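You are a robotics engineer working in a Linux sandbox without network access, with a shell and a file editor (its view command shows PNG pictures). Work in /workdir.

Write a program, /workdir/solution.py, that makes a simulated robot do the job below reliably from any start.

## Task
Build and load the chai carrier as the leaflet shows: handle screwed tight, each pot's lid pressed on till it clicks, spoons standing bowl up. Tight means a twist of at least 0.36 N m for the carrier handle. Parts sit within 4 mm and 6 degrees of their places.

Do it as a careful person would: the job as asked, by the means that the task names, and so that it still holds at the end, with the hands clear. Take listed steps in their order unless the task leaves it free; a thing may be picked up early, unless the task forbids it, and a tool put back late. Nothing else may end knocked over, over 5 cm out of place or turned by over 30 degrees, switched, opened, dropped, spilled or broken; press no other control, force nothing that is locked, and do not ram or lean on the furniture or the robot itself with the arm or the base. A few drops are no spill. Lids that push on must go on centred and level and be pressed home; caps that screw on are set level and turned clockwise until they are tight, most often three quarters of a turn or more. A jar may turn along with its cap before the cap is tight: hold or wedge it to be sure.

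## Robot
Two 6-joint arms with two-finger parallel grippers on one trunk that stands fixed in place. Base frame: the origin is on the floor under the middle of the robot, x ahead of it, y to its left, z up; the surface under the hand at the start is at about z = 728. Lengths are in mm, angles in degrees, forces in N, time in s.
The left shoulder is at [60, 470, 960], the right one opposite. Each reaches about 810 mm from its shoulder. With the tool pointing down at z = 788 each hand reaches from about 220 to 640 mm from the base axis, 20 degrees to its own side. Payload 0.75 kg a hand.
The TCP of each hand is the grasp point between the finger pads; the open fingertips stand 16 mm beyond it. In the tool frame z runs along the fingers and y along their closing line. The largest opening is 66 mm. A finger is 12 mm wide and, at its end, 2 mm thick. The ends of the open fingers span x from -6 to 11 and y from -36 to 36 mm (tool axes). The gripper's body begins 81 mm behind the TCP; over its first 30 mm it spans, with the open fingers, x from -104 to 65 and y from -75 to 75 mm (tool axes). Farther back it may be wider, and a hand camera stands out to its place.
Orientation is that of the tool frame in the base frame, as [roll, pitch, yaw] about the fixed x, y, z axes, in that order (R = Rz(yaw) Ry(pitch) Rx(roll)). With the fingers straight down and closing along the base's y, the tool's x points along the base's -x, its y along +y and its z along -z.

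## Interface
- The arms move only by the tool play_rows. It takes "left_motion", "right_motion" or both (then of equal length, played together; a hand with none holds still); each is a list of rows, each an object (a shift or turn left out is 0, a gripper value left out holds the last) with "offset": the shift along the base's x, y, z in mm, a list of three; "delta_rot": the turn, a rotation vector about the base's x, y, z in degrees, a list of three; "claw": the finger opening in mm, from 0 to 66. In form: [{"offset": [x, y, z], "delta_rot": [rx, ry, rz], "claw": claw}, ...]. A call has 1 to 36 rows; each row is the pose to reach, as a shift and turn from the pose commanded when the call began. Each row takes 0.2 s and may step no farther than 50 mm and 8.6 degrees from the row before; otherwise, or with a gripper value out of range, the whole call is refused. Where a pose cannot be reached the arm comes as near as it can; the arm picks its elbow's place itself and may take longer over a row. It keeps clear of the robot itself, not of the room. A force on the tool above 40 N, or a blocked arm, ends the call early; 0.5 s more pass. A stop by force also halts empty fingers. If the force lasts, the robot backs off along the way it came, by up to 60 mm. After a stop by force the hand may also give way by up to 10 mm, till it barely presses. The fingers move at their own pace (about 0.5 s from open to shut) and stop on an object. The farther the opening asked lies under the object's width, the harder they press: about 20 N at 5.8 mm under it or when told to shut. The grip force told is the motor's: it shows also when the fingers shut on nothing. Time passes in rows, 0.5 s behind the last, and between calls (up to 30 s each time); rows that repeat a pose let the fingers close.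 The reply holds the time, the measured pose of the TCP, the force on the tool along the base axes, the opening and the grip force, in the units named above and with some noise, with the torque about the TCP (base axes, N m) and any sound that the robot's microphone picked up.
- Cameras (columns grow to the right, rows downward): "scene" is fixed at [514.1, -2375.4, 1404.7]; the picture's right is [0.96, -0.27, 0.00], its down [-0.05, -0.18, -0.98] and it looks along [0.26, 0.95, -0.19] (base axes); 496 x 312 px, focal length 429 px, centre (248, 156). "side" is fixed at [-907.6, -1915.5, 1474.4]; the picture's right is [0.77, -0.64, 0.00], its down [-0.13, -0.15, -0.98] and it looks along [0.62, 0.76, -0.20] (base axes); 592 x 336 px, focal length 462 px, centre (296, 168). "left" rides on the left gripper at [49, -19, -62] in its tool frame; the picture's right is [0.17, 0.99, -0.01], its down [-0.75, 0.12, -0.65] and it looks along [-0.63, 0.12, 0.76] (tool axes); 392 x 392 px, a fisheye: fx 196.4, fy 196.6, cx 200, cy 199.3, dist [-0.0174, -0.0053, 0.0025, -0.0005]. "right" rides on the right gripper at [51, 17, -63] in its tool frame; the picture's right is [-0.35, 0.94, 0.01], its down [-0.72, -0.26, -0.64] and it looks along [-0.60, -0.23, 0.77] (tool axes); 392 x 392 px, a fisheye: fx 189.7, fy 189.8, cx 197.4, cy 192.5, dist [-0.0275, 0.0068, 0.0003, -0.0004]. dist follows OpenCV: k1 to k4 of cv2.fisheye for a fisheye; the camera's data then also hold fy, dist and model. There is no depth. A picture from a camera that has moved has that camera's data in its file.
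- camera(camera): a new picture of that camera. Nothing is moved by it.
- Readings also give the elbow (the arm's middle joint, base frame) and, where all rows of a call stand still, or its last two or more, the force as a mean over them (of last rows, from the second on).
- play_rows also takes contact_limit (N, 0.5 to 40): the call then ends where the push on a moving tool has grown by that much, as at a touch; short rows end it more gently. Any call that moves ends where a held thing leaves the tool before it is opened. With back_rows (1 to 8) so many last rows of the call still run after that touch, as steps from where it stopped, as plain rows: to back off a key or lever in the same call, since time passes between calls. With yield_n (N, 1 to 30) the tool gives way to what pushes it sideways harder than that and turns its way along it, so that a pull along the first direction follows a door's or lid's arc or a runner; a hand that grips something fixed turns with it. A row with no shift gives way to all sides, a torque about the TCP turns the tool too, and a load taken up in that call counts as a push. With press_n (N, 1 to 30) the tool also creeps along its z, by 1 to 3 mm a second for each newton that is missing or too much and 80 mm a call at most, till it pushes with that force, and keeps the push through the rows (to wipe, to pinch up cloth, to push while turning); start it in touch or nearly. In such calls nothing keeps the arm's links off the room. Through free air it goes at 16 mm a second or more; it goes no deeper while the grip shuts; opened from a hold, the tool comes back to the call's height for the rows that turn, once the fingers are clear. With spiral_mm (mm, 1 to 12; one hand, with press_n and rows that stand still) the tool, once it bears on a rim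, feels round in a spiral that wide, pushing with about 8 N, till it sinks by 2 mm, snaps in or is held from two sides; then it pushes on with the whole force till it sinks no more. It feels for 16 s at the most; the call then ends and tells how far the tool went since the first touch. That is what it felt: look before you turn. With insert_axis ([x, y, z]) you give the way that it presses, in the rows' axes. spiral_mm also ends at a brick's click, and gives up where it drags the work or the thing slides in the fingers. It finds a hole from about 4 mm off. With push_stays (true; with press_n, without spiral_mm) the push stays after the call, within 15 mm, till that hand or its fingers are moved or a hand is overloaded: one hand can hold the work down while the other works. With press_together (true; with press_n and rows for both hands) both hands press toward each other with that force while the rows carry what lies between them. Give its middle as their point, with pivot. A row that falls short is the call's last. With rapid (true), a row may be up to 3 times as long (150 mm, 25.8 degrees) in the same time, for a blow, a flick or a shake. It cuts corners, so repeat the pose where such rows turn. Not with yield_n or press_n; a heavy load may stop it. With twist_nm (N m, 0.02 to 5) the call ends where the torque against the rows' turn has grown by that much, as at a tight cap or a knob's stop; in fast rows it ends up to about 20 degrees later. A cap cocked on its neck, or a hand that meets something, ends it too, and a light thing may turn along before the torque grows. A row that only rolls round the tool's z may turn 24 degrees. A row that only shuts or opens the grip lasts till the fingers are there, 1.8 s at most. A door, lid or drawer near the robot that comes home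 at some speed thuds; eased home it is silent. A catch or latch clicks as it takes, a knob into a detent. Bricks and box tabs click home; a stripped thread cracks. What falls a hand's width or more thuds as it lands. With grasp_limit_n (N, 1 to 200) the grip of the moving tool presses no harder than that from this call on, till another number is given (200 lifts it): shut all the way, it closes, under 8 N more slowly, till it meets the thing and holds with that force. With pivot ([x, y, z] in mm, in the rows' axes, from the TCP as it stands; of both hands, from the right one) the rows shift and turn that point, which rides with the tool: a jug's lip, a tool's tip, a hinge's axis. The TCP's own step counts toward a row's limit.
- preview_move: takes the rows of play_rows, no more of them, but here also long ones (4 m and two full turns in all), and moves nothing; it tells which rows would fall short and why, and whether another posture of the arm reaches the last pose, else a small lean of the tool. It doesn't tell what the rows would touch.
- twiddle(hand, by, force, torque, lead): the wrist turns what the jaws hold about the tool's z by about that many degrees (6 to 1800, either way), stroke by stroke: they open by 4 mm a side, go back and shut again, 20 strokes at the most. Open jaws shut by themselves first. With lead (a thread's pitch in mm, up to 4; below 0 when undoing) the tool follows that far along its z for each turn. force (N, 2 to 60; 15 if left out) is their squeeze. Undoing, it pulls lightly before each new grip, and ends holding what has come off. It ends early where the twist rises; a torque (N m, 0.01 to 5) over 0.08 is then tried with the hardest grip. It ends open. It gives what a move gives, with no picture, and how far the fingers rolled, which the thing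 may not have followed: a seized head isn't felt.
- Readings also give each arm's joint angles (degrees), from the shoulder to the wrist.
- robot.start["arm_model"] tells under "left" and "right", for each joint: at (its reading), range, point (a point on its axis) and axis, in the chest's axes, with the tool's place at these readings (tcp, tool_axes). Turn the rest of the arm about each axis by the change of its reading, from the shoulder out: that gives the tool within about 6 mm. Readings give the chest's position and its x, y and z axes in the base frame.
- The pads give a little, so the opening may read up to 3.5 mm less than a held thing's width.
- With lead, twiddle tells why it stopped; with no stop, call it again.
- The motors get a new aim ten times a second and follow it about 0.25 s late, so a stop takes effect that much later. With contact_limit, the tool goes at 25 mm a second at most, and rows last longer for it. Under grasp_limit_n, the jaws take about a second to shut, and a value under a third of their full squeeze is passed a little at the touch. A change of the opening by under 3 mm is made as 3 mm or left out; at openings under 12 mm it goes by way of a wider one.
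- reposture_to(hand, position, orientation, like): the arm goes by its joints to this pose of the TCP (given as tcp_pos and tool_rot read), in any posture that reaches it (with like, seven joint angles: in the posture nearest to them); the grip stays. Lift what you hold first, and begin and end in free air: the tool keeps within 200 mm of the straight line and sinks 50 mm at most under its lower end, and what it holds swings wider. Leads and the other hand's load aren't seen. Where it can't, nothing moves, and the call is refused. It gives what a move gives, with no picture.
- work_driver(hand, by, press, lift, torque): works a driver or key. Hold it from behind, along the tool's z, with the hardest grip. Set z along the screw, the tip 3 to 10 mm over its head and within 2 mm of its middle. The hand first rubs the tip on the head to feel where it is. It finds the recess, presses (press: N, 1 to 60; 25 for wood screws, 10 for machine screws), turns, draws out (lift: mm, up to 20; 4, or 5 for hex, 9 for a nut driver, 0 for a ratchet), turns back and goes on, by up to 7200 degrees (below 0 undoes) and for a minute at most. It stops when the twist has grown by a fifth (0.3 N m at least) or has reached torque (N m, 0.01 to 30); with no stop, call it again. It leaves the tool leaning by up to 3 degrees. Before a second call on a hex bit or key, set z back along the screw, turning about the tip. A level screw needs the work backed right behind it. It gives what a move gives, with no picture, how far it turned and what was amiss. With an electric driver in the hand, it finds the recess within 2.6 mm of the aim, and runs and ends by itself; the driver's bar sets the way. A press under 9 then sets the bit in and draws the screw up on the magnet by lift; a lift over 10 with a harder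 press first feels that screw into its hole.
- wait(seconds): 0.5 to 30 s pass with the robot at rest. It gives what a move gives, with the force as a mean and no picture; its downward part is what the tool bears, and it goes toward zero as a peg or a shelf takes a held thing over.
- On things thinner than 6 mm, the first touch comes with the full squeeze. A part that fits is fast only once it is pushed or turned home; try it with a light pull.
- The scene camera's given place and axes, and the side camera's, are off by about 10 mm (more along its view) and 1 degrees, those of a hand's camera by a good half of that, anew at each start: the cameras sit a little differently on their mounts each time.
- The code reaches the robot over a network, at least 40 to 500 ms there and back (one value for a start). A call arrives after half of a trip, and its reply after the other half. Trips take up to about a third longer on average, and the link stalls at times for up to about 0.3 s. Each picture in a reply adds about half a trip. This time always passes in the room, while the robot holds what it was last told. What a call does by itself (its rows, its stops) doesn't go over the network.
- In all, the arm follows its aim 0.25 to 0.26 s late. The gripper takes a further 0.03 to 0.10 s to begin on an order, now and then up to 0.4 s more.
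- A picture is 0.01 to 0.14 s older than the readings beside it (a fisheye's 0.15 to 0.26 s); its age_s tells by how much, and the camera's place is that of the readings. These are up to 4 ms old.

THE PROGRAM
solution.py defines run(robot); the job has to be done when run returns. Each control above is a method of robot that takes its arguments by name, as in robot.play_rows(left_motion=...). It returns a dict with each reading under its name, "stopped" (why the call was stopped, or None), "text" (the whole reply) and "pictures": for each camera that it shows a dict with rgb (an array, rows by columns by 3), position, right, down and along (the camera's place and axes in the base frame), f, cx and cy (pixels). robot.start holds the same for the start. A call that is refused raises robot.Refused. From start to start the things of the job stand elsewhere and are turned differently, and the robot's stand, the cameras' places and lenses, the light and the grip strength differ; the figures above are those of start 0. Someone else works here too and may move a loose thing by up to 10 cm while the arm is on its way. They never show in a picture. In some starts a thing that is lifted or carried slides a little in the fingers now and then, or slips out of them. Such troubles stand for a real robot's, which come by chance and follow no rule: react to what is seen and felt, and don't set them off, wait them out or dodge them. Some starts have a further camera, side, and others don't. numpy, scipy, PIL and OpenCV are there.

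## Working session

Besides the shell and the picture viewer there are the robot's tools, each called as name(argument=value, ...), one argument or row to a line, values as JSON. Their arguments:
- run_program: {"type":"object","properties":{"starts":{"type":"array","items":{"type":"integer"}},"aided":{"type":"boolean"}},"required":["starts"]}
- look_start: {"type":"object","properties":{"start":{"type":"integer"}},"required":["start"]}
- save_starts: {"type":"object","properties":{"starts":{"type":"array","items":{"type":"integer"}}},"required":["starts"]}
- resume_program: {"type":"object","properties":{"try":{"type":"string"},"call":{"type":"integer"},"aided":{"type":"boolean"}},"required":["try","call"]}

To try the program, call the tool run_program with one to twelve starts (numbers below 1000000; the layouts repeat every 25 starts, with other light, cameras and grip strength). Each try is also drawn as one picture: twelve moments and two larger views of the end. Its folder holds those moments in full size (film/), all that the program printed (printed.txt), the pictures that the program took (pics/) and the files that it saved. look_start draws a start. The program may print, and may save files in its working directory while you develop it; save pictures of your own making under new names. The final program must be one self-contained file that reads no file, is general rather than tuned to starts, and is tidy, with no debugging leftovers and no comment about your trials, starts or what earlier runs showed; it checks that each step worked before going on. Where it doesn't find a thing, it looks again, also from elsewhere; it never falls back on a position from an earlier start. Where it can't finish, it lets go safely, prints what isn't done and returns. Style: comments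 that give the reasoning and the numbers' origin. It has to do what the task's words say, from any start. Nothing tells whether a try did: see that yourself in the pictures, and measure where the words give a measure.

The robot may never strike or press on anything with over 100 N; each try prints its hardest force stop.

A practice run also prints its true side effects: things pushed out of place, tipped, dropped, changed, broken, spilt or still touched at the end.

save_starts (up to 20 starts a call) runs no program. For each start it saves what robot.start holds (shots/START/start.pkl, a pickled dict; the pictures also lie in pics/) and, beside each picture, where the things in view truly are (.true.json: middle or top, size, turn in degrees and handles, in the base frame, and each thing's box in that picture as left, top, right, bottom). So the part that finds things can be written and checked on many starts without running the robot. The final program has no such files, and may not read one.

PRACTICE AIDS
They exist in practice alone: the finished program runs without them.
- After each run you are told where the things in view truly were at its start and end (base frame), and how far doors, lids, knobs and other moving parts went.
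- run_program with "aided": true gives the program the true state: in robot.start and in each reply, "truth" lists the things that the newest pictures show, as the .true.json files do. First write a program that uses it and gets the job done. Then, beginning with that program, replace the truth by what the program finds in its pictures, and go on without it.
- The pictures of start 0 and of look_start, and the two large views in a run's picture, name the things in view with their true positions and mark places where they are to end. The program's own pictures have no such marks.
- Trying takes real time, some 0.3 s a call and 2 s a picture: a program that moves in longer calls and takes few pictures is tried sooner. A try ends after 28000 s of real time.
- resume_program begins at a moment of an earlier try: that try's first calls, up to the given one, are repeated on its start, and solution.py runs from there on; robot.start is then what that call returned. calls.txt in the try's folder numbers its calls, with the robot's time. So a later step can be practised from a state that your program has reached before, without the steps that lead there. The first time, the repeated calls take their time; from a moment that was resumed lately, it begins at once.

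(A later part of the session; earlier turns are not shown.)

```bash
cd /workdir && cat src/60_plan.py && cat src/50_room.py
```

```text
# --------------------------------------------------------------------------------------
# Choosing how to hold a thing, so that one grip serves both to take and to place it.
# --------------------------------------------------------------------------------------
class Grips:
    """Tool poses in a thing's axes, each with its cost, the width between the pads, and
    the opening to come with. `ends` are the same grips at the time of placing."""

    def __init__(self, *families):
        rows = []
        for point, azimuths, tilts, short, width, opening, cost, *rolled in families:
            azimuth, tilt, roll = combos(azimuths, tilts, (0, 180))
            # The pads' middle line lies 2.5 mm off the TCP.
            poses = aimed(point, azimuth, tilt, roll + sum(rolled)) @ shift([-2.5, 0, -short])
            rows.append((poses, cost + (tilt / 50)**2, 0 * tilt + width, 0 * tilt + opening))
        self.poses, self.costs, self.widths, self.openings = map(np.concatenate, zip(*rows))
        self.ends = self


TILTS, FINE_TILTS = np.arange(0, 71, 7), np.arange(0, 43, 2)
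GRIPS = {  # where the fingers aim, azimuths, tilts, how far short the TCP stays, width, opening, cost
    # A glass at the limit of the reach is taken with the very tips.
    "glass": Grips((72 * Z, [0], TILTS, 0, 54, 66, 0), (76 * Z, [0], TILTS[7:], 12, 54, 66, 1.5),
                   *[(79 * Z, [0], (56, 60, 64, 68), short, 52, 66, short / 5) for short in (19, 23, 27)]),
    "pot": Grips((60 * Z, [0], TILTS, 2, 49.5, 66, 0)),
    "lid": Grips((24.5 * Z, [0], TILTS, 6.5, 16, 34, 0)),
    "sleeve": Grips((26 * Z, [0], TILTS, 3, 22, 40, 0)),
    # A spoon is held by its stem: its rounded bowl would swivel between the pads. Steep
    # fingers have to pass the bowl's flat faces; slanting ones reach under it from any side.
    "spoon": Grips((77 * Z, [0], TILTS, 10, 6, 22, 0), (67 * Z, np.arange(15, 180, 15), TILTS[6:], 10, 6, 22, 0.3),
                   (67 * Z, [90], np.arange(42, 127, 7), 14, 6, 22, 1)),
    # The handle by its stem where it balances, by its bar from above, or, as it lies, across its bar.
    "handle": Grips(*[(z * Z, [90], np.arange(35, 127, 7), 10, 8, 26, cost) for z, cost in ((62, 0.2), (74, 0), (86, 0.1))],
                    (70 * Z, [70, 110], np.arange(42, 127, 14), 11.5, 8, 20, 0.8),
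                    (92 * Z, [60, 68, 112, 120], np.arange(56, 99, 7), 11.5, 8, 20, 1.2),
                    (105 * Z, [90], np.arange(76, 127, 14), 10, 8, 26, 1),
                    (BAR_HEIGHT * Z, [0], TILTS[:4], 4, 18.5, 40, 0),
                    *[([x, 0, BAR_HEIGHT], np.arange(48, 133, 7), [90], 9, 17, 31, 1, 90) for x in (20, -20)]),
    # The plate is held by a web between two holes near its middle; farther out it twists free.
    "plate": Grips(([50, 0, -1.5], [0, 180], FINE_TILTS, 6, 28, 50, 1.5),
                   ([0, 40, -1.5], [270], FINE_TILTS, 6, 48, 66, 0), ([0, 40, -1.5], [90], FINE_TILTS, 6, 48, 66, 1)),
    "rest": Grips(*[([89, y, 10], [90, 270], TILTS[:8], 9, 12, 34, abs(y) / 100) for y in (45, 24, -24, -45)]),
}
# A camera that looks straight along a pot cannot tell its lean, nor see a spoon's tip.
for _kind, _aside, _cost in (("pot", 33, 1.5), ("spoon", 33, 0.7)):
    GRIPS[_kind].costs += _cost * (norm(apply(GRIPS[_kind].poses, [[50, 0, -62]])[:, 0, :2]) < _aside)
# In a grip of under 31 N the plate sags about the closing line, till the fingers jam in its
# holes at a tilt of about 44 degrees. The nearer the grip is to that tilt, the better.
FIRM_GRIP = 31
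SAGGING_GRIPS, _sagged = [Grips(([50, 0, -1.5], [180], tilts, 5, 28, 50, 2), ([0, 40, -1.5], [270], tilts, 5, 48, 66, 0))
                          for tilts in (FINE_TILTS, 44 + 0 * FINE_TILTS)]
SAGGING_GRIPS.ends = _sagged
SAGGING_GRIPS.costs += (lean(SAGGING_GRIPS.poses) - lean(_sagged.poses)) / 20
for _grips in (GRIPS["plate"], _sagged):  # a camera that skims the plate tells poorly how it hangs
    _grips.costs += (50 / np.maximum(apply(_grips.poses, [[50, 0, -62]])[:, 0, 2], 20))**2
# Once it is on the base, the plate is only pulled or held still, so any web will do.
WEB_GRIPS = Grips(*[([x, 0, -1.5], [0, 180], TILTS[:8], 6, 28, 50, 0) for x in (50, 128, -50, -128)],
                  *[([0, y, -1.5], [90, 270], TILTS[:8], 6, 48, 66, 0) for y in (40, -40)],
                  *[(at, [0, 180], TILTS[:8], 6, 8.5, 30, 1.5) for at in box((50, 128, -50, -128), (70, -70), [-1.5])],
                  *[(at, [90, 270], TILTS[:8], 6, 8.5, 30, 2) for at in box((158, -158), (40, -40), [-1.5])])
# The turns about its own z under which a thing is the same to take, and the same once placed.
ANY_TURN, HALF_TURN = turn(2, np.arange(0, 360, 10)), turn(2, np.array([0, 180]))
ROUND = ("glass", "pot", "lid", "sleeve")
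BACK = 48.0  # the hand comes and goes along its fingers from this far off
# How far a thing is lifted to come free, or lowered to go home: the depth of its seat and more.
STROKE = {"glass": 52, "pot": 52, "lid": 25, "sleeve": 66, "spoon": 48, "handle": 30, "plate": 36, "rest": 30}


def rate(room, arm, thing, grips, places, obstacles):
    """The cost of every grip (last axis) on a thing at each of several poses; infinite
    where the hand cannot get there, or cannot come and go freely."""
    stroke = STROKE[thing.kind]
    reserve = 0 if arm.held is thing else 2.5  # a grip never comes out quite as planned
    poses = places[:, None] @ grips.poses
    stops = np.array([poses, poses @ shift(-BACK / 2 * Z), poses @ shift(-BACK * Z),
                      *[shift(stroke * part * Z) @ poses for part in (1 / 3, 2 / 3, 1)]])
    q, far = backward(arm.shoulder, stops)
    # Room to the limits for later corrections, roughly in millimetres at the fingers.
    spare = np.minimum(q - arm.zeros - JOINT_LOW, JOINT_HIGH + arm.zeros - q) * [4, 4, 2, 0.6, 0.6, 0.6]
    spare = np.minimum(spare.min(-1), WRIST_REACH - far).min(0)
    body = hand_pieces(arm)
    ok = (spare > reserve) & (np.abs(q - q[0]).max((0, -1)) < 35) & (clearance(grips.poses, body, thing.shape.spheres) > reserve)
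    gap = np.full(ok.shape, -2.0)
    gap[ok] = clearance(stops[:, ok].reshape(-1, 4, 4), body, obstacles, room.table).reshape(len(stops), -1).min(0) - 4
    for opening in np.unique(grips.openings):
        some = (gap > -2) & (grips.openings == opening)
        closing = zip(finger_pieces(opening), finger_pieces(grips.widths[grips.openings == opening].min()))
        fingers = clearance(stops[:, some].reshape(-1, 4, 4), list(map(np.vstack, closing)), obstacles, room.table)
        gap[some] = np.minimum(gap[some], fingers.reshape(len(stops), -1).min(0))
    cost = 1.5 * np.exp(-gap / 5) + np.exp(-np.abs(spare) / 8) + (q[0, ..., 3] / 110)**2 + (q[0, ..., 5] / 300)**2
    cost += 0.7 * np.exp(-np.abs(WRIST_REACH - far[0]) / 20)  # a stretched arm is less steady
    if thing.kind == "rest":  # held by one end, it comes down some millimetres off at the other
        around = clearance(places, thing.shape.pieces, obstacles)[:, None]
        cost += 3 * np.exp(-around / 5)
    for pose in room.failed:  # what has gone wrong once is tried another way
        cost += np.exp(-norm(origin(poses) - origin(pose)) / 60 - norm(norm(poses[..., :3, :3] - pose[:3, :3])) / 0.6)
    return np.where(gap > reserve - 2, cost, np.inf)


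def free_spots(room, thing, obstacles, least_gap=10):
    """Poses in which a thing can be put down for a while, apart from everything else. Only
    the ground between the parts as first seen is known to be bare table."""
    if thing.stands_in_hole:  # it is just turned where it stands
        return thing.pose @ ANY_TURN[1:18:2]
    pose, _, period = RESTS[thing.kind][0]
    pose = shift(-apply(pose, thing.shape.middle) * [1, 1, 0]) @ pose
    axes = shift(room.centre) @ turn(2, bearing(axis_of(room.one("base").pose, 0)))
    x, y, yaw = combos(range(-400, 480, 16), range(-96, 330, 16), np.arange(0, period or 1, period / 12 or 1))
    poses = axes @ shift(np.c_[x, y, 0 * x]) @ turn(2, yaw) @ pose
    beyond = (apply(poses, thing.shape.corners)[..., :2] @ room.ground[:, :2].T).max(1) + room.ground[:, 2]
    gap = np.minimum(clearance(poses, thing.shape.pieces, obstacles), 20 - beyond.max(1))
    spacing = np.clip(np.sqrt(np.sum(gap > least_gap)), 8, 40) * (2 if period == 360 else 1)  # a few hundred at most
    found = []
    while gap.max() > least_gap:
        best = gap.argmax()
        found.append(poses[best])
        gap[(yaw == yaw[best]) & (np.hypot(x - x[best], y - y[best]) < spacing)] = 0
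    if thing.kind == "sleeve":  # small enough to stand between the holes of the ring plate
        found += list(room.one("plate").pose @ shift(box([0], (29, -29), [0])))
    return np.reshape(found, (-1, 4, 4))


class Plan:
    """The cheapest way for one of the arms to take a thing to one of the targets. Where no
    single grip serves well, it leads to a spot where another grip or arm can take over.
    `later` are the obstacles at the time of placing, if they differ from those now."""
    EXTRA_MOVE = 2.5

    def __init__(self, room, thing, targets, arms=None, later=None, relay=False, grips=None):
        arms, grips = arms or room.arms, grips or GRIPS[thing.kind]
        # What is built in cannot be turned end for end.
        alike = HALF_TURN[:1] if thing.seat is not None else ANY_TURN if thing.kind in ROUND else HALF_TURN
        now = room.obstacles([thing])

        def costs(places, grips=grips, obstacles=now):  # by place, then by arm and grip
            rates = [rate(room, arm, thing, grips, places.reshape(-1, 4, 4), obstacles) + grips.costs / 2 for arm in arms]
            return np.hstack(rates).reshape(*places.shape[:-2], -1)

        self.thing = thing
        taking, placing = costs(thing.pose @ alike), costs(targets, grips.ends, now if later is None else later)
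        self.cost, self.final = (taking.min(0) + placing.min(0)).min(), True
        if relay and self.cost > 2 * self.EXTRA_MOVE and taking.min() < np.inf:
            spots = free_spots(room, thing, now)[:, None] @ alike[::2 if thing.kind in ROUND else 1]
            if len(spots):
                passing = np.array([costs(spot) for spot in spots])
                best = passing.min(1)
                onward = (best + placing.min(0)).min(1) + self.EXTRA_MOVE
                onward = np.minimum(onward, ((best[:, None] + best).min(2) + onward).min(1) + self.EXTRA_MOVE)
                total = (best + taking.min(0)).min(1) + onward
                if total.min() < self.cost:
                    self.cost, self.final = total.min(), False
                    targets, placing = spots[total.argmin()], passing[total.argmin()]
        choice = (taking.min(0) + placing.min(0)).argmin()
        side, i = divmod(choice, len(grips.poses))
        turned = alike[taking[:, choice].argmin()]
        self.grip, self.target = turned @ grips.poses[i], targets[placing[:, choice].argmin()] @ inv(turned)
        self.end_grip = turned @ grips.ends.poses[i]
        self.arm, self.width, self.opening = arms[side], grips.widths[i], grips.openings[i]


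# --------------------------------------------------------------------------------------
# What stands where, and ways through it.
# --------------------------------------------------------------------------------------
# The rest of the hand in tool axes, as convex pieces (from the task's figures and from
# pictures of one hand by the other): the fingers' rail, the wrist, the bracket on its back.
HAND_BODY = [box((-30, 25), (-75, 75), (-76, -102)), box((-32, 28), (-30, 30), (-100, -215)),
             box((-104, -30), (-23, 23), (-88, -137))]
CAMERA_BODY = box((-14, 14), (-14, 14), (3, -20))  # in the camera's axes
# The robot's own deck, where rows are cut short: it ends at x = 180 and z = 840.
DECK = np.vstack([rod([x, -600, 820], [x, 600, 820], 21, 15) for x in (160, 125)]
                 + [spheres(box([100], (-470, 470), [860]), 70)])
# A way leaves each of its ends by one of these steps aside, and then by one of the rises.
SIDESTEPS = [0 * Z, *[far * heading(angle) + 15 * Z for far in (35, 75) for angle in range(0, 360, 45)]]
KEPT_LEVEL = ("pot", "plate")  # one would spill, the other swing in the fingers
RISES = (0, 50, 100, 160, 220)


def hand_pieces(arm):
    return HAND_BODY + [apply(arm.told_mount, CAMERA_BODY)]


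def clearance(poses, pieces, obstacles, floor=-np.inf):
    """Least gap between the convex pieces, at each of the poses, and the spheres or the
    floor. Gaps over 30 mm are not told apart."""
    if len(poses) > 300:  # in lots, to spare memory
        return np.concatenate([clearance(lot, pieces, obstacles, floor)
                               for lot in np.array_split(poses, len(poses) // 300 + 1)])
    gap = np.full(len(poses), 30.0)
    for piece in pieces if len(poses) else []:
        corners = apply(poses, piece)
        gap = np.minimum(gap, corners[..., 2].min(1) - floor)
        reach = obstacles[:, 3:] + 30
        near = obstacles[np.all((obstacles[:, :3] + reach > corners.min((0, 1)))
                                & (obstacles[:, :3] - reach < corners.max((0, 1))), 1)]
        apart = cdist(corners.mean(1), near[:, :3]) - near[:, 3] - norm(piece - piece.mean(0)).max()
        i, j = np.nonzero(apart < gap[:, None])
        local = np.einsum("nij,ni->nj", poses[i, :3, :3], near[j, :3] - origin(poses)[i])
        faces = faces_of(piece)
        np.minimum.at(gap, i, (local @ faces[:, :3].T + faces[:, 3]).max(1) - near[j, 3])
    return gap


class Room:
    """The table and everything on it, as spheres that the hands keep away from."""

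    def __init__(self, robot):
        self.arms = [Arm(robot, "left"), Arm(robot, "right")]
        self.arms[1].partner, self.arms[0].partner = self.arms
        self.table = TABLE_ABOUT
        # Till the table has been surveyed, nothing goes lower than the tallest part stands.
        self.floor = TABLE_ABOUT + 160
        self.centre = None  # the spot of the table where the ring plate lay
        self.ground = None  # the sides of the patch of table that the parts stood on
        self.things, self.fixtures = [], [DECK]
        self.wanted = dict(STOCK)  # how many of each thing there have to be
        self.homes = {}  # where the things stood that are moved only for a while
        self.in_work = None  # the thing that was handled last
        self.failed = []  # tool poses at which something went wrong

    def all(self, name):
        return [thing for thing in self.things if thing.name == name]

    def one(self, name):
        if not self.all(name):
            raise Trouble(f"the {name} is nowhere to be seen")
        return self.all(name)[0]

    def loose(self, name):
        return [thing for thing in self.all(name) if thing.seat is None]

    def carrier(self):
        return [thing for thing in self.things if thing.seat is not None or thing.kind == "base"]

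    def top_of_carrier(self):
        return self.one("plate" if any(thing.kind == "plate" for thing in self.carrier()) else "base")

    def nearest_arm(self, point):
        return min(self.arms, key=lambda arm: norm(origin(arm.shoulder) - point))

    def resting(self):
        return [thing for thing in self.things if all(thing is not arm.held for arm in self.arms)]

    def obstacles(self, ignore=()):
        return np.vstack([t.spheres() for t in self.resting() if t not in ignore] + self.fixtures)

    def body_of(self, arm):
        """An arm's hand, forearm and load, as an obstacle to the other arm."""
        wrist = apply(arm.pose, -HAND * Z)
        parts = [spheres(apply(arm.pose, np.vstack(finger_pieces(arm.width) + hand_pieces(arm))), 12),
                 rod(apply(arm.pose, -70 * Z), wrist, 35, 25), rod(wrist, arm.reply[arm.side + "_elbow"], 45, 40)]
        if arm.held:
            arm.held.pose = arm.pose @ arm.in_hand
            parts.append(arm.held.spheres())
        return np.vstack(parts)

    def home(self, arm):
        """Out to the arm's own side, high over the table and out of the other's way."""
        return arm.solve(aimed(origin(arm.nominal) + [300, -60 * arm.sign, 50], -12 * arm.sign, 10))[0]

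    def raised(self, arm, q, rise):
        """The way straight up from a posture, drawn in toward the shoulder where it must be."""
        pose = arm.true_pose(q)
        for back in (0, 0.3, 0.6, 1.0) if rise else ():
            path = arm.straight(shift(rise * (Z - back * heading(arm.outward(origin(pose))))) @ pose, q, 20)
            if path is not None:
                return path
        return []

    def route(self, arm, goal):
        """Motor angles that lead to a posture without touching anything, or None."""
        pieces = finger_pieces(arm.width) + hand_pieces(arm)
        if arm.held:
            pieces += [apply(arm.in_hand, piece) for piece in arm.held.shape.pieces]
        obstacles = np.vstack([self.obstacles(), self.body_of(arm.partner)])
        ends = arm.true_pose(np.array([arm.q, goal]))
        end_gaps = clearance(ends, pieces, obstacles, self.floor)
        if end_gaps[1] < -3:
            return None
        rises = RISES
        if arm.held and arm.held.kind == "plate" and np.abs(goal - arm.q).max() > 25:
            rises = RISES[3:]  # should it sag on the way, its far edge drops by up to 80 mm

        def lack(path):
            """How much of its safe distance a path lacks at the worst; 1 is a touch."""
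            path = np.array(path)
            poses = arm.true_pose(np.vstack([path, (path[1:] + path[:-1]) / 2]))
            if np.abs(np.diff(path, axis=0)).max(initial=0) > 31 or self.spills(arm, poses):
                return np.inf
            # 22 mm allows for sag and cut corners; near the ends, what they leave will do.
            away = cdist(origin(poses), origin(ends))
            need = np.minimum(22, (np.minimum(end_gaps - 2, 10) + 0.12 * np.maximum(away - 40, 0)).min(1))
            # Away from the ends, stay over the glasses too: one may have been moved.
            aside = cdist(origin(poses)[:, :2], origin(ends)[:, :2]).min(1)
            floor = np.maximum(self.floor, self.table + 80 * (aside > 80))
            return max(0, ((need - clearance(poses, pieces, obstacles, floor)) / np.maximum(need, 5)).max())

        def exits(q, steps):
            """The best way out to each height."""
            legs = [[q] + leg for step in steps
                    for leg in [arm.straight(shift(step) @ arm.true_pose(q), q, 12)] if leg]
            legs = [leg for leg in legs if lack(leg) < 0.6] or [[q]]
            return [min((leg + self.raised(arm, leg[-1], rise) for leg in legs), key=lack) for rise in rises]

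        best = (0.6, None)
        for steps, via in ((SIDESTEPS[:1], []), (SIDESTEPS, []), (SIDESTEPS, [self.home(arm)])):
            if not via:
                lasts = exits(goal, steps)
                pairs = [(first, last[::-1]) for first in exits(arm.q, steps) for last in lasts]
            for path, last in sorted(pairs, key=lambda pair: len(pair[0] + pair[1])):
                for q in via + last[:1]:
                    path = path + self.sweep(arm, path[-1], q)
                path = path + last[1:]
                best = min(best, (lack(path), path[1:]), key=lambda pair: pair[0])
                if best[0] < 0.1:
                    return best[1]
        note('tight route', best[0])  #DEV
        return best[1]

    def spills(self, arm, poses):
        return arm.held and arm.held.kind in KEPT_LEVEL and \
            lean(poses @ arm.in_hand).max() > lean(arm.pose @ arm.in_hand) + 12

    def sweep(self, arm, start, goal):
        """Evenly from one posture to another, with what is held kept level if it has to be."""
        count = int(np.max(np.abs(goal - start) / [3.5, 3.5, 4.5, 7, 6, 7])) + 1
        path = np.linspace(start, goal, count + 1)[1:]
        if arm.held and arm.held.kind in KEPT_LEVEL:
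            ups = np.linspace(*axis_of(arm.true_pose(np.array([start, goal])) @ arm.in_hand), count + 1)[1:]
            for q, up in zip(path, unit(ups)):
                wrist = arm.true_pose(q) @ shift(-HAND * Z)
                righting = np.degrees(np.cross(axis_of(wrist @ arm.in_hand), up)) @ wrist[:3, :3]
                upright, ok = arm.solve(wrist @ twist(np.r_[0, 0, 0, righting]) @ shift(HAND * Z))
                if ok:
                    q[:] = upright
        return list(path)

    def travel(self, arm, goal):
        path = self.route(arm, goal)
        if path is None:
            self.failed.append(arm.true_pose(goal))
            raise Trouble(f"no free way for the {arm.side} arm")
        arm.extra_trail *= 0.7
        stopped = arm.follow(path)
        if stopped:
            raise Trouble(f"the {arm.side} arm was stopped on its way: {stopped}")
        miss = untwist(inv(arm.true_pose(goal)) @ arm.pose)
        arm.command_known &= norm(miss[:3]) < 6 and norm(miss[3:]) < 1  # what friction can explain
        arm.fix_command()
        if norm(origin(arm.pose) - origin(arm.true_pose(goal))) > 14:
            raise Trouble(f"the {arm.side} arm is held up at {origin(arm.pose).round()}")

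    def is_parked(self, arm):
        return norm(origin(arm.pose) - origin(arm.true_pose(self.home(arm)))) < 30

    def park(self, arm):
        if not self.is_parked(arm):
            self.travel(arm, self.home(arm))

    def look_at(self, arm, point, swing=0, tilt=5, away=210):
        """Take a picture of a spot, from about `away` with the least tilt that the arm can
        reach. Gives it in a list, which is empty if there is no way there."""
        if not arm.partner.held:
            self.park(arm.partner)
        for more in (0, 50, 100):
            tilts = np.arange(tilt, 62, 4.0)
            q, ok = arm.solve(aimed(point, arm.outward(point) + swing, tilts)
                              @ shift(np.outer(away + more + tilts, [0.08, 0, -1])))
            for goal in q[ok][:4:3]:
                if clearance(arm.true_pose(goal[None]), finger_pieces(arm.width) + hand_pieces(arm),
                             self.obstacles(), self.floor) > 12 and self.route(arm, goal) is not None:
                    self.travel(arm, goal)
                    return [arm.look()]
        return []
```

```bash
cd /workdir && cat src/45_find.py src/55_survey.py && cat tools/ed.py
```

```text
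# --------------------------------------------------------------------------------------
# Finding things. Seen from anywhere, a level rim falls on the same spot of a plane at its
# own height; so the edges of all views are laid on that plane and searched for the rim.
# --------------------------------------------------------------------------------------
CELL = 2.0
# The ways a thing can rest: its pose on the table, the height of the rim or contour that is
# searched for, and the turn after which it looks the same. The first is the usual way.
ON_SIDE = turn(0, 90)
RESTS = {
    "plate": [(shift(height * Z), height, 180) for height in (PLATE_REST, PIN_TOP)],
    "base": [(np.eye(4), 10, 180)],
    "sleeve": [(np.eye(4), 34, 0), (shift(11 * Z) @ ON_SIDE, 11, 180)],
    "handle": [(shift(12.5 * Z) @ turn(0, 91.4), 11, 360), (shift(3 * Z), BAR_HEIGHT + 3, 180)],
    "glass": [(np.eye(4), 85, 0), (shift(21 * Z) @ turn(0, 85), 25, 360)],
    "pot": [(np.eye(4), 70, 0), (shift(25 * Z) @ ON_SIDE, 25, 360)],
    "lid": [(np.eye(4), 11, 0)],
    "spoon": [(shift(3 * Z) @ ON_SIDE, 3, 360)],
    "rest": [(np.eye(4), 16, 180)],
    "block": [(np.eye(4), 36, 360)],
    "bowl": [(np.eye(4), 51, 0)],
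    "leaflet": [(LEANING, 2, 360)],
}
# How far a resting thing may be off: along x, y and z of the room, then about them.
STANDING, LYING = (8, 8, 0.7, 0.1, 0.1, 8), (8, 8, 3, 3, 3, 8)


def laid_flat(views, grid, height):
    """The views' edge field and their darkness against the surroundings, on a level plane.
    Near and steep views count most."""
    total, weights = 0.0, 0.03
    for view in views:
        tone, clear = view.tone_at(grid + height * Z)
        way = view.eye - grid - height * Z
        weight = np.float32(clear * way[..., 2] / 200 * (200 / norm(way))**4)[..., None]
        stretch = np.maximum(1, norm(way)**1.5 / np.abs(way[..., 2])**0.5 / view.focal[0] / CELL)
        light = tone.max(2) * clear
        dark = blur(light, 9) / (blur(clear, 9) + 1e-3) - blur(light, 2) / (blur(clear, 2) + 1e-3)
        total, weights = total + np.dstack([edge_field(tone, clear, 0.7, 0.03 / stretch), dark]) * weight, weights + weight
    return total / weights


def match(field, outline):
    """How much of a level outline lies on edges along it, with its origin at each cell."""
    half = int(np.abs(outline[:, :2]).max() / CELL) + 4
    angle = 2 * np.radians(bearing(outline[:, 3:6]) + 90)
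    span = np.arange(-half, half + 1)[:, None]
    rows, columns = (np.exp(-(span - outline[:, k] / CELL)**2) for k in (0, 1))
    return sum(cv2.filter2D(field[..., k], -1, np.float32(rows * wave(angle) @ columns.T), borderType=cv2.BORDER_CONSTANT)
               for k, wave in enumerate((np.cos, np.sin))) / (np.pi * len(outline))


def peaks(score, count):
    """The cells of the highest local maxima."""
    found = map(tuple, np.argwhere((score == ndimage.maximum_filter(score, 15)) & (score > 0.05)))
    return sorted(found, key=lambda at: -score[at])[:count]


def guesses(kind, rest, views, grid, table, count, yaws=None):
    """The likeliest poses of a thing that rests in a given way, each with its score."""
    pose, height, period = rest
    shape, field = SHAPES[kind], laid_flat(views, grid, table + height)
    pose = shift(-apply(pose, shape.middle) * [1, 1, 0]) @ pose
    outline = placed(pose, shape.outline(apply(inv(pose), [1, 1, 1e4])))
    outline = outline[np.abs(outline[:, 2] - height) < 8]
    if yaws is None:
        yaws = np.arange(0, period + 0.1, 220 / norm(outline[:, :2]).max())  # steps of 4 mm
    best, turned = np.full(grid.shape[:2], -1.0), np.zeros(grid.shape[:2])
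    for yaw in yaws:
        score = match(field, placed(turn(2, yaw), outline))
        turned, best = np.where(score > best, yaw, turned), np.maximum(score, best)
    if kind == "sleeve":  # small and black: its darkness tells more than its rim
        best = best / 2 + ndimage.maximum_filter(laid_flat(views, grid, table + height / 2)[..., 2], 3)
    return [(best[at], shift(grid[at] + table * Z) @ turn(2, turned[at]) @ pose) for at in peaks(best, count)]


def best_views(thing, views, count=4):
    """The nearest views that have most of a thing in them."""
    points = thing.spheres()[:, :3]
    worth = [view.sees(points).mean()**2 / norm(view.eye - thing.middle) for view in views]
    return [views[i] for i in np.argsort(worth)[::-1][:count] if worth[i] > 0]


def colour_fits(thing, views):
    """Whether the thing has the colour of its name. Against the camera's mean tone, green
    parts have 0.2 more green than red and blue; the sleeve is 0.25 darker, its bore 0.8."""
    def tone_of(local):
        points = apply(thing.pose, np.vstack(local))
        tones = [sample(v.tone, v.project(points))[v.sees(points)] - v.arm.grey for v in views]
        return np.median(np.vstack(tones + [np.zeros(3)]), 0)

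    tone = tone_of([piece.mean(0) + 0.7 * (piece - piece.mean(0)) for piece in thing.shape.pieces])
    green = tone @ [-0.5, 1, -0.5] > 0.12
    if thing.kind == "sleeve":  # its top may shine
        return not green and (tone.mean() < -0.15 or tone_of([34 * Z, 33 * Z, 32 * Z]).mean() < -0.6)
    return {"green": green, "white": not green and tone.mean() > -0.2}.get(thing.name.split()[0], True)


# The share of its outline that a thing shows at the least; wrong spots mostly show half that.
LEAST_SHARE = {"glass": 0.4, "pot": 0.36, "sleeve": 0.5, "handle": 0.45, "rest": 0.4}


def refit(thing, views, screens=(), slack=None, about=None, reaches=(6, 4, 3, 2)):
    """Move a copy of a thing onto the edges nearby. Its merit is over 1 if it is there."""
    found = copy.copy(thing)
    found.merit = found.in_view = 0
    views = best_views(thing, views)
    if views:
        usual = STANDING if lean(thing.pose) < 1 and thing.kind not in ("handle", "spoon") else LYING
        fit = Fit(thing.shape.outline, thing.pose, views, slack or usual, reaches,
                  [screen for screen in screens if screen is not thing],
                  shift(thing.middle if about is None else about))
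        found.pose, found.in_view = fit.pose, fit.in_view
        if colour_fits(found, views):  # a glimpse of a small part proves little
            found.merit = fit.share * min(1, fit.in_view / 0.4) / LEAST_SHARE.get(thing.kind, 0.5)
    return found


def refit_widely(thing, views, screens):
    """The same from several starts, since a thin outline may catch on the wrong edge."""
    starts = list(shift(4 * heading(np.arange(0, 360, 72))) @ thing.pose)
    screens = [screen for screen in screens if screen is not thing]
    return max((refit(Thing(thing.name, pose), views, screens) for pose in [thing.pose] + starts),
               key=lambda found: found.merit)


def search(name, views, grid, table, others, ways=1, count=1, yaws=None):
    """Up to `count` things of a name, in the first so many ways of resting, that are seen
    on the grid where none of the others stands."""
    def ranked(pairs):
        """What shows in one view only counts less: it may be anything along that line of sight."""
        return sorted(pairs, key=lambda pair: -(pair[0] + 0.5) * pair[1].merit * (3 + len(best_views(pair[1], views, 2))))

    kind, tried, found = name.split()[-1], [], []
    for rest in RESTS[kind][:ways]:
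        for score, pose in guesses(kind, rest, views, grid, table, count + 6 + grid.size // 40000, yaws):
            thing = Thing(name, pose)
            if not any(other.takes_up(thing.middle, 4) for other in others):
                tried.append((score, refit(thing, views, others)))
    tried = ranked([(score, refit_widely(thing, views, others)) for score, thing in ranked(tried)[:count + 4]])
    record('search', name, [((s + .5) * t.merit, t) for s, t in tried])  #DEV
    for _, thing in tried:
        if thing.merit > 1 and not any(other.takes_up(thing.middle, 15) for other in found):
            found.append(thing)
    return found[:count]


def stands_out(view, points):
    """How clearly a thin upright rod shows at each point, from 0 to 1, and if it is in view."""
    aside = 5 * unit(np.cross(view.eye - points, Z))
    (left, a), (middle, b), (right, c) = (view.tone_at(points + k * aside) for k in (-1, 0, 1))
    return np.tanh(np.minimum(norm(middle - left), norm(middle - right)) / 0.2), a * b * c


def stems(views, grid, table):
    """How clearly such a rod stands over each cell, above the spoons' block or the plate."""
    total, weights = 0.0, 0.3
    for view in views:
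        for height in table + np.array([47, 58, 69, 80]):
            clearly, seen = stands_out(view, grid + height * Z)
            weight = seen * norm((view.eye - grid)[..., :2]) * 200 / norm(view.eye - grid - height * Z)**2
            total, weights = total + weight * clearly, weights + weight
    return total / weights


def spoon_at(foot, views, screens):
    """The spoon that stands on a spot, turned any way and leaning a little."""
    tries = [refit(Thing("spoon", shift(foot) @ turn(2, yaw)), views, screens,
                   (1.5, 1.5, 0.7, 2.5, 2.5, 20), foot + 15 * Z, (4, 3, 2, 2)) for yaw in range(0, 180, 30)]
    return max(tries, key=lambda spoon: spoon.merit)


def standing_spoons(block, views, table, others, count):
    """Up to `count` spoons: in the block's holes, or else upright somewhere near it."""
    grid = level_grid((-130, 130), (-130, 130), CELL) + origin(block.pose) * [1, 1, 0]
    score = stems(views, grid, table)
    feet = [*apply(block.pose, BLOCK_HOLES)] + [grid[at] + (table + 6) * Z for at in peaks(score, 3)]
    found = []
    for i, foot in enumerate(feet):
        if not any(norm(foot - other) < 15 for other in feet[:i]) \
                and not any(other.takes_up(foot, 12) for other in others if other is not block):
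            spoon = spoon_at(foot, views, others)
            rank = spoon.merit * score[norm((grid - foot)[..., :2]) < 5].max() + 0.1 * (i < 2)
            note('spoon', apply(inv(block.pose), foot), spoon.merit, rank)  #DEV
            found.append((rank, spoon))
    return [spoon for _, spoon in sorted(found, key=lambda pair: -pair[0]) if spoon.merit > 1][:count]


# --------------------------------------------------------------------------------------
# Keeping track of the things.
# --------------------------------------------------------------------------------------
# What the job needs, the easiest to tell first, since each rules out its spot for the rest.
STOCK = {"plate": 1, "base": 1, "glass": 6, "block": 1, "green lid": 1, "white lid": 1,
         "green pot": 1, "white pot": 1, "handle": 1, "sleeve": 1, "spoon": 2}
CROSSWISE = np.arange(-135, -45, 1.2)  # the turns of what is laid out facing the robot
# Spots that each arm looks at on its side: ahead of the plate's rest and to the side of it,
# the least tilt of the hand, and how far it swings round from its straight way there.
SURVEY = [(170, 70, 25, 0), (300, 200, 25, -35), (350, 250, 30, 0), (320, 280, 25, 35), (300, 370, 20, 0),
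          (150, 370, 10, 0), (160, 240, 15, 0), (10, 230, 5, 0), (0, 360, 5, 0)]


def survey(room, swing=0):
    """Pictures of the whole working area."""
    views = []
    for arm in room.arms[::-1]:
        for ahead, aside, tilt, more in SURVEY:
            views += room.look_at(arm, room.centre + [ahead, aside * arm.sign, 0], swing + more * arm.sign, tilt)
    return views


def map_clutter(room, views):
    """What has no part in the job: two leaflets at the back, and to the right two bowls,
    beyond which stands a tiffin frame some 230 mm tall."""
    def around(kind, xs, ys, count, yaws=None):
        grid = level_grid(xs, ys, CELL) + room.centre * [1, 1, 0]
        return [Thing(kind, pose) for score, pose in
                guesses(kind, RESTS[kind][0], views, grid, room.table, count, yaws) if score > 0.15]

    bowls = around("bowl", (-50, 480), (-720, -340), 2)
    room.things += bowls + around("leaflet", (200, 620), (-400, 400), 1, CROSSWISE) \
        + around("leaflet", (180, 720), (-1000, -300), 1, CROSSWISE)
    for bowl in bowls:
        room.fixtures.append(spheres(bowl.middle + box((-60, 0, 60), [-130], (0, 60, 120, 180)), 45))


def whole_table(room):
    return level_grid((-200, 520), (-620, 500), CELL) + room.centre * [1, 1, 0]


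def patch(spot, half):
    return level_grid((-half, half), (-half, half), CELL) + spot * [1, 1, 0]


def take_stock(room, views, grid, ways=1):
    """Search the views for whatever is missing. Gives the names that stay missing."""
    for name, count in room.wanted.items():
        lack = count - len(room.all(name))
        if lack and name == "spoon" and room.all("block"):
            room.things += standing_spoons(room.one("block"), views, room.table, room.resting(), lack)
            lack = (count - len(room.all(name))) * (ways > 1)
        if lack:
            room.things += search(name, views, grid, room.table, room.resting(), ways + (name == "handle"), lack,
                                  CROSSWISE if name in ("plate", "base", "block", "rest") else None)
    return [name for name, count in room.wanted.items() if len(room.all(name)) < count]


def prepare(room):
    """Calibrate the arms and find the things, from other sides too if some are hidden."""
    room.things, room.fixtures = [], [DECK]
    room.things.append(Thing("plate", calibrate(room)))
    views = survey(room)
    map_clutter(room, views)
    for swing in (35, -35, None):
        missing = take_stock(room, views, whole_table(room))
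        note('missing', missing, stock_errors(room))  #DEV
        if not missing or swing is None:
            break
        views += survey(room, swing)
    room.one("base")
    room.ground = ConvexHull(np.vstack([apply(thing.pose, thing.shape.corners)[:, :2]
                                        for thing in room.things if thing.name in STOCK])).equations
    room.floor = room.table


def level(pose, height):
    """The pose set level at a height."""
    return shift([*origin(pose)[:2], height]) @ turn(2, bearing(axis_of(pose, 0)))


def move_carrier(room, pose):
    room.one("base").pose = pose
    for thing in room.things:
        if thing.seat is not None:
            thing.pose = pose @ thing.seat


def locate_carrier(room, views, spot=0 * Z):
    """Measure the carrier anew, by the ring plate once that is on. Whatever calibration has
    left over is taken up so that the given spot of the carrier comes out right."""
    base, part = room.one("base"), room.top_of_carrier()
    seat = np.eye(4) if part is base else part.seat
    best, screens = None, [thing for thing in room.things if thing is not part]
    for y, x, yaw in zip(*combos((0, -9, 9), (0, -9, 9), (0, -5, 5))):
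        guess = level(base.pose, room.table) @ shift([x, y, 0]) @ turn(2, yaw)
        fit = Fit(part.shape.outline, guess @ seat, views, (8, 8, 2, 0.4, 0.4, 3), (8, 6, 4, 3, 2, 2),
                  screens, guess @ shift(spot))
        if best is None or fit.share > best.share + 0.05:
            best = fit
        if best.share > 0.62:
            break
    pose = best.pose @ inv(seat) @ shift(spot)
    note('carrier', best.share, best.count, untwist(inv(level(base.pose, room.table) @ shift(spot)) @ pose))  #DEV
    seen = best.share > 0.52 and best.count > 50
    if seen:
        move_carrier(room, level(pose, origin(pose)[2]) @ shift(-spot))
    return seen


def find_carrier(room, arm=None):
    """Look at the carrier, and search round about if it has been moved."""
    base = room.one("base")
    views = look_round(room, base.middle, (0,), arm)
    if views and not locate_carrier(room, views):
        name, rise = ("base", 0) if room.top_of_carrier() is base else ("plate", PLATE_SEAT - PLATE_REST)
        views += look_round(room, base.middle, (-35, 35), arm)
        for found in search(name, views, patch(base.middle, 320), room.table + rise, [], yaws=CROSSWISE):
            move_carrier(room, level(found.pose, room.table))


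def look_round(room, spot, swings=(-35, 0, 35), arm=None):
    spot = np.r_[spot[:2], room.table + 20]
    return [view for swing in swings for view in room.look_at(arm or room.nearest_arm(spot), spot, swing, 20)]


def look_again(room, everywhere):
    """After trouble: find anew the thing that was being handled, near its last spot or else
    anywhere, standing or lying. Till then the hands keep above all that may have moved."""
    def review(things, grid, least):
        merits = {}
        for thing in things:
            found = refit_widely(thing, views, room.resting())
            thing.pose, merits[thing] = found.pose, found.merit
        room.things = [thing for thing in room.things if merits.get(thing, least) >= least]
        take_stock(room, views, grid, 2)
        for thing, merit in merits.items():  # a faint sight of it counts if there is no better
            if 1 < merit < least and len(room.all(thing.name)) < room.wanted[thing.name]:
                room.things.append(thing)

    thing, views = room.in_work, []
    loose = [other for other in room.resting() if other.name in room.wanted and other not in room.carrier()]
    room.floor = room.table + 110
    try:
        find_carrier(room)
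        if thing in loose:
            views += look_round(room, thing.middle)
            review(room.all("block") + room.loose("spoon") if thing.kind == "spoon" else [thing],
                   patch(thing.middle, 130 + thing.shape.size), 1.4)
        if everywhere or any(len(room.all(name)) < count for name, count in room.wanted.items()):
            views += survey(room, 25 * (-1)**len(room.failed))
            review([other for other in loose if other in room.things], whole_table(room), 1)
        note('looked again', stock_errors(room))  #DEV
    finally:
        room.floor = room.table


def sub(f,*pairs):
    f='/workdir/'+(f if '/' in f else 'src/'+f);s=open(f).read()
    for a,b in zip(pairs[::2],pairs[1::2]):
        if isinstance(a,tuple):
            assert s.count(a[0])==1,(f,a[0],s.count(a[0]));i=s.index(a[0]);j=s.index(a[1],i+1) if a[1] else len(s);s=s[:i]+b+s[j:]
        else:
            assert s.count(a)==1,(f,a,s.count(a));s=s.replace(a,b)
    open(f,'w').write(s)
```

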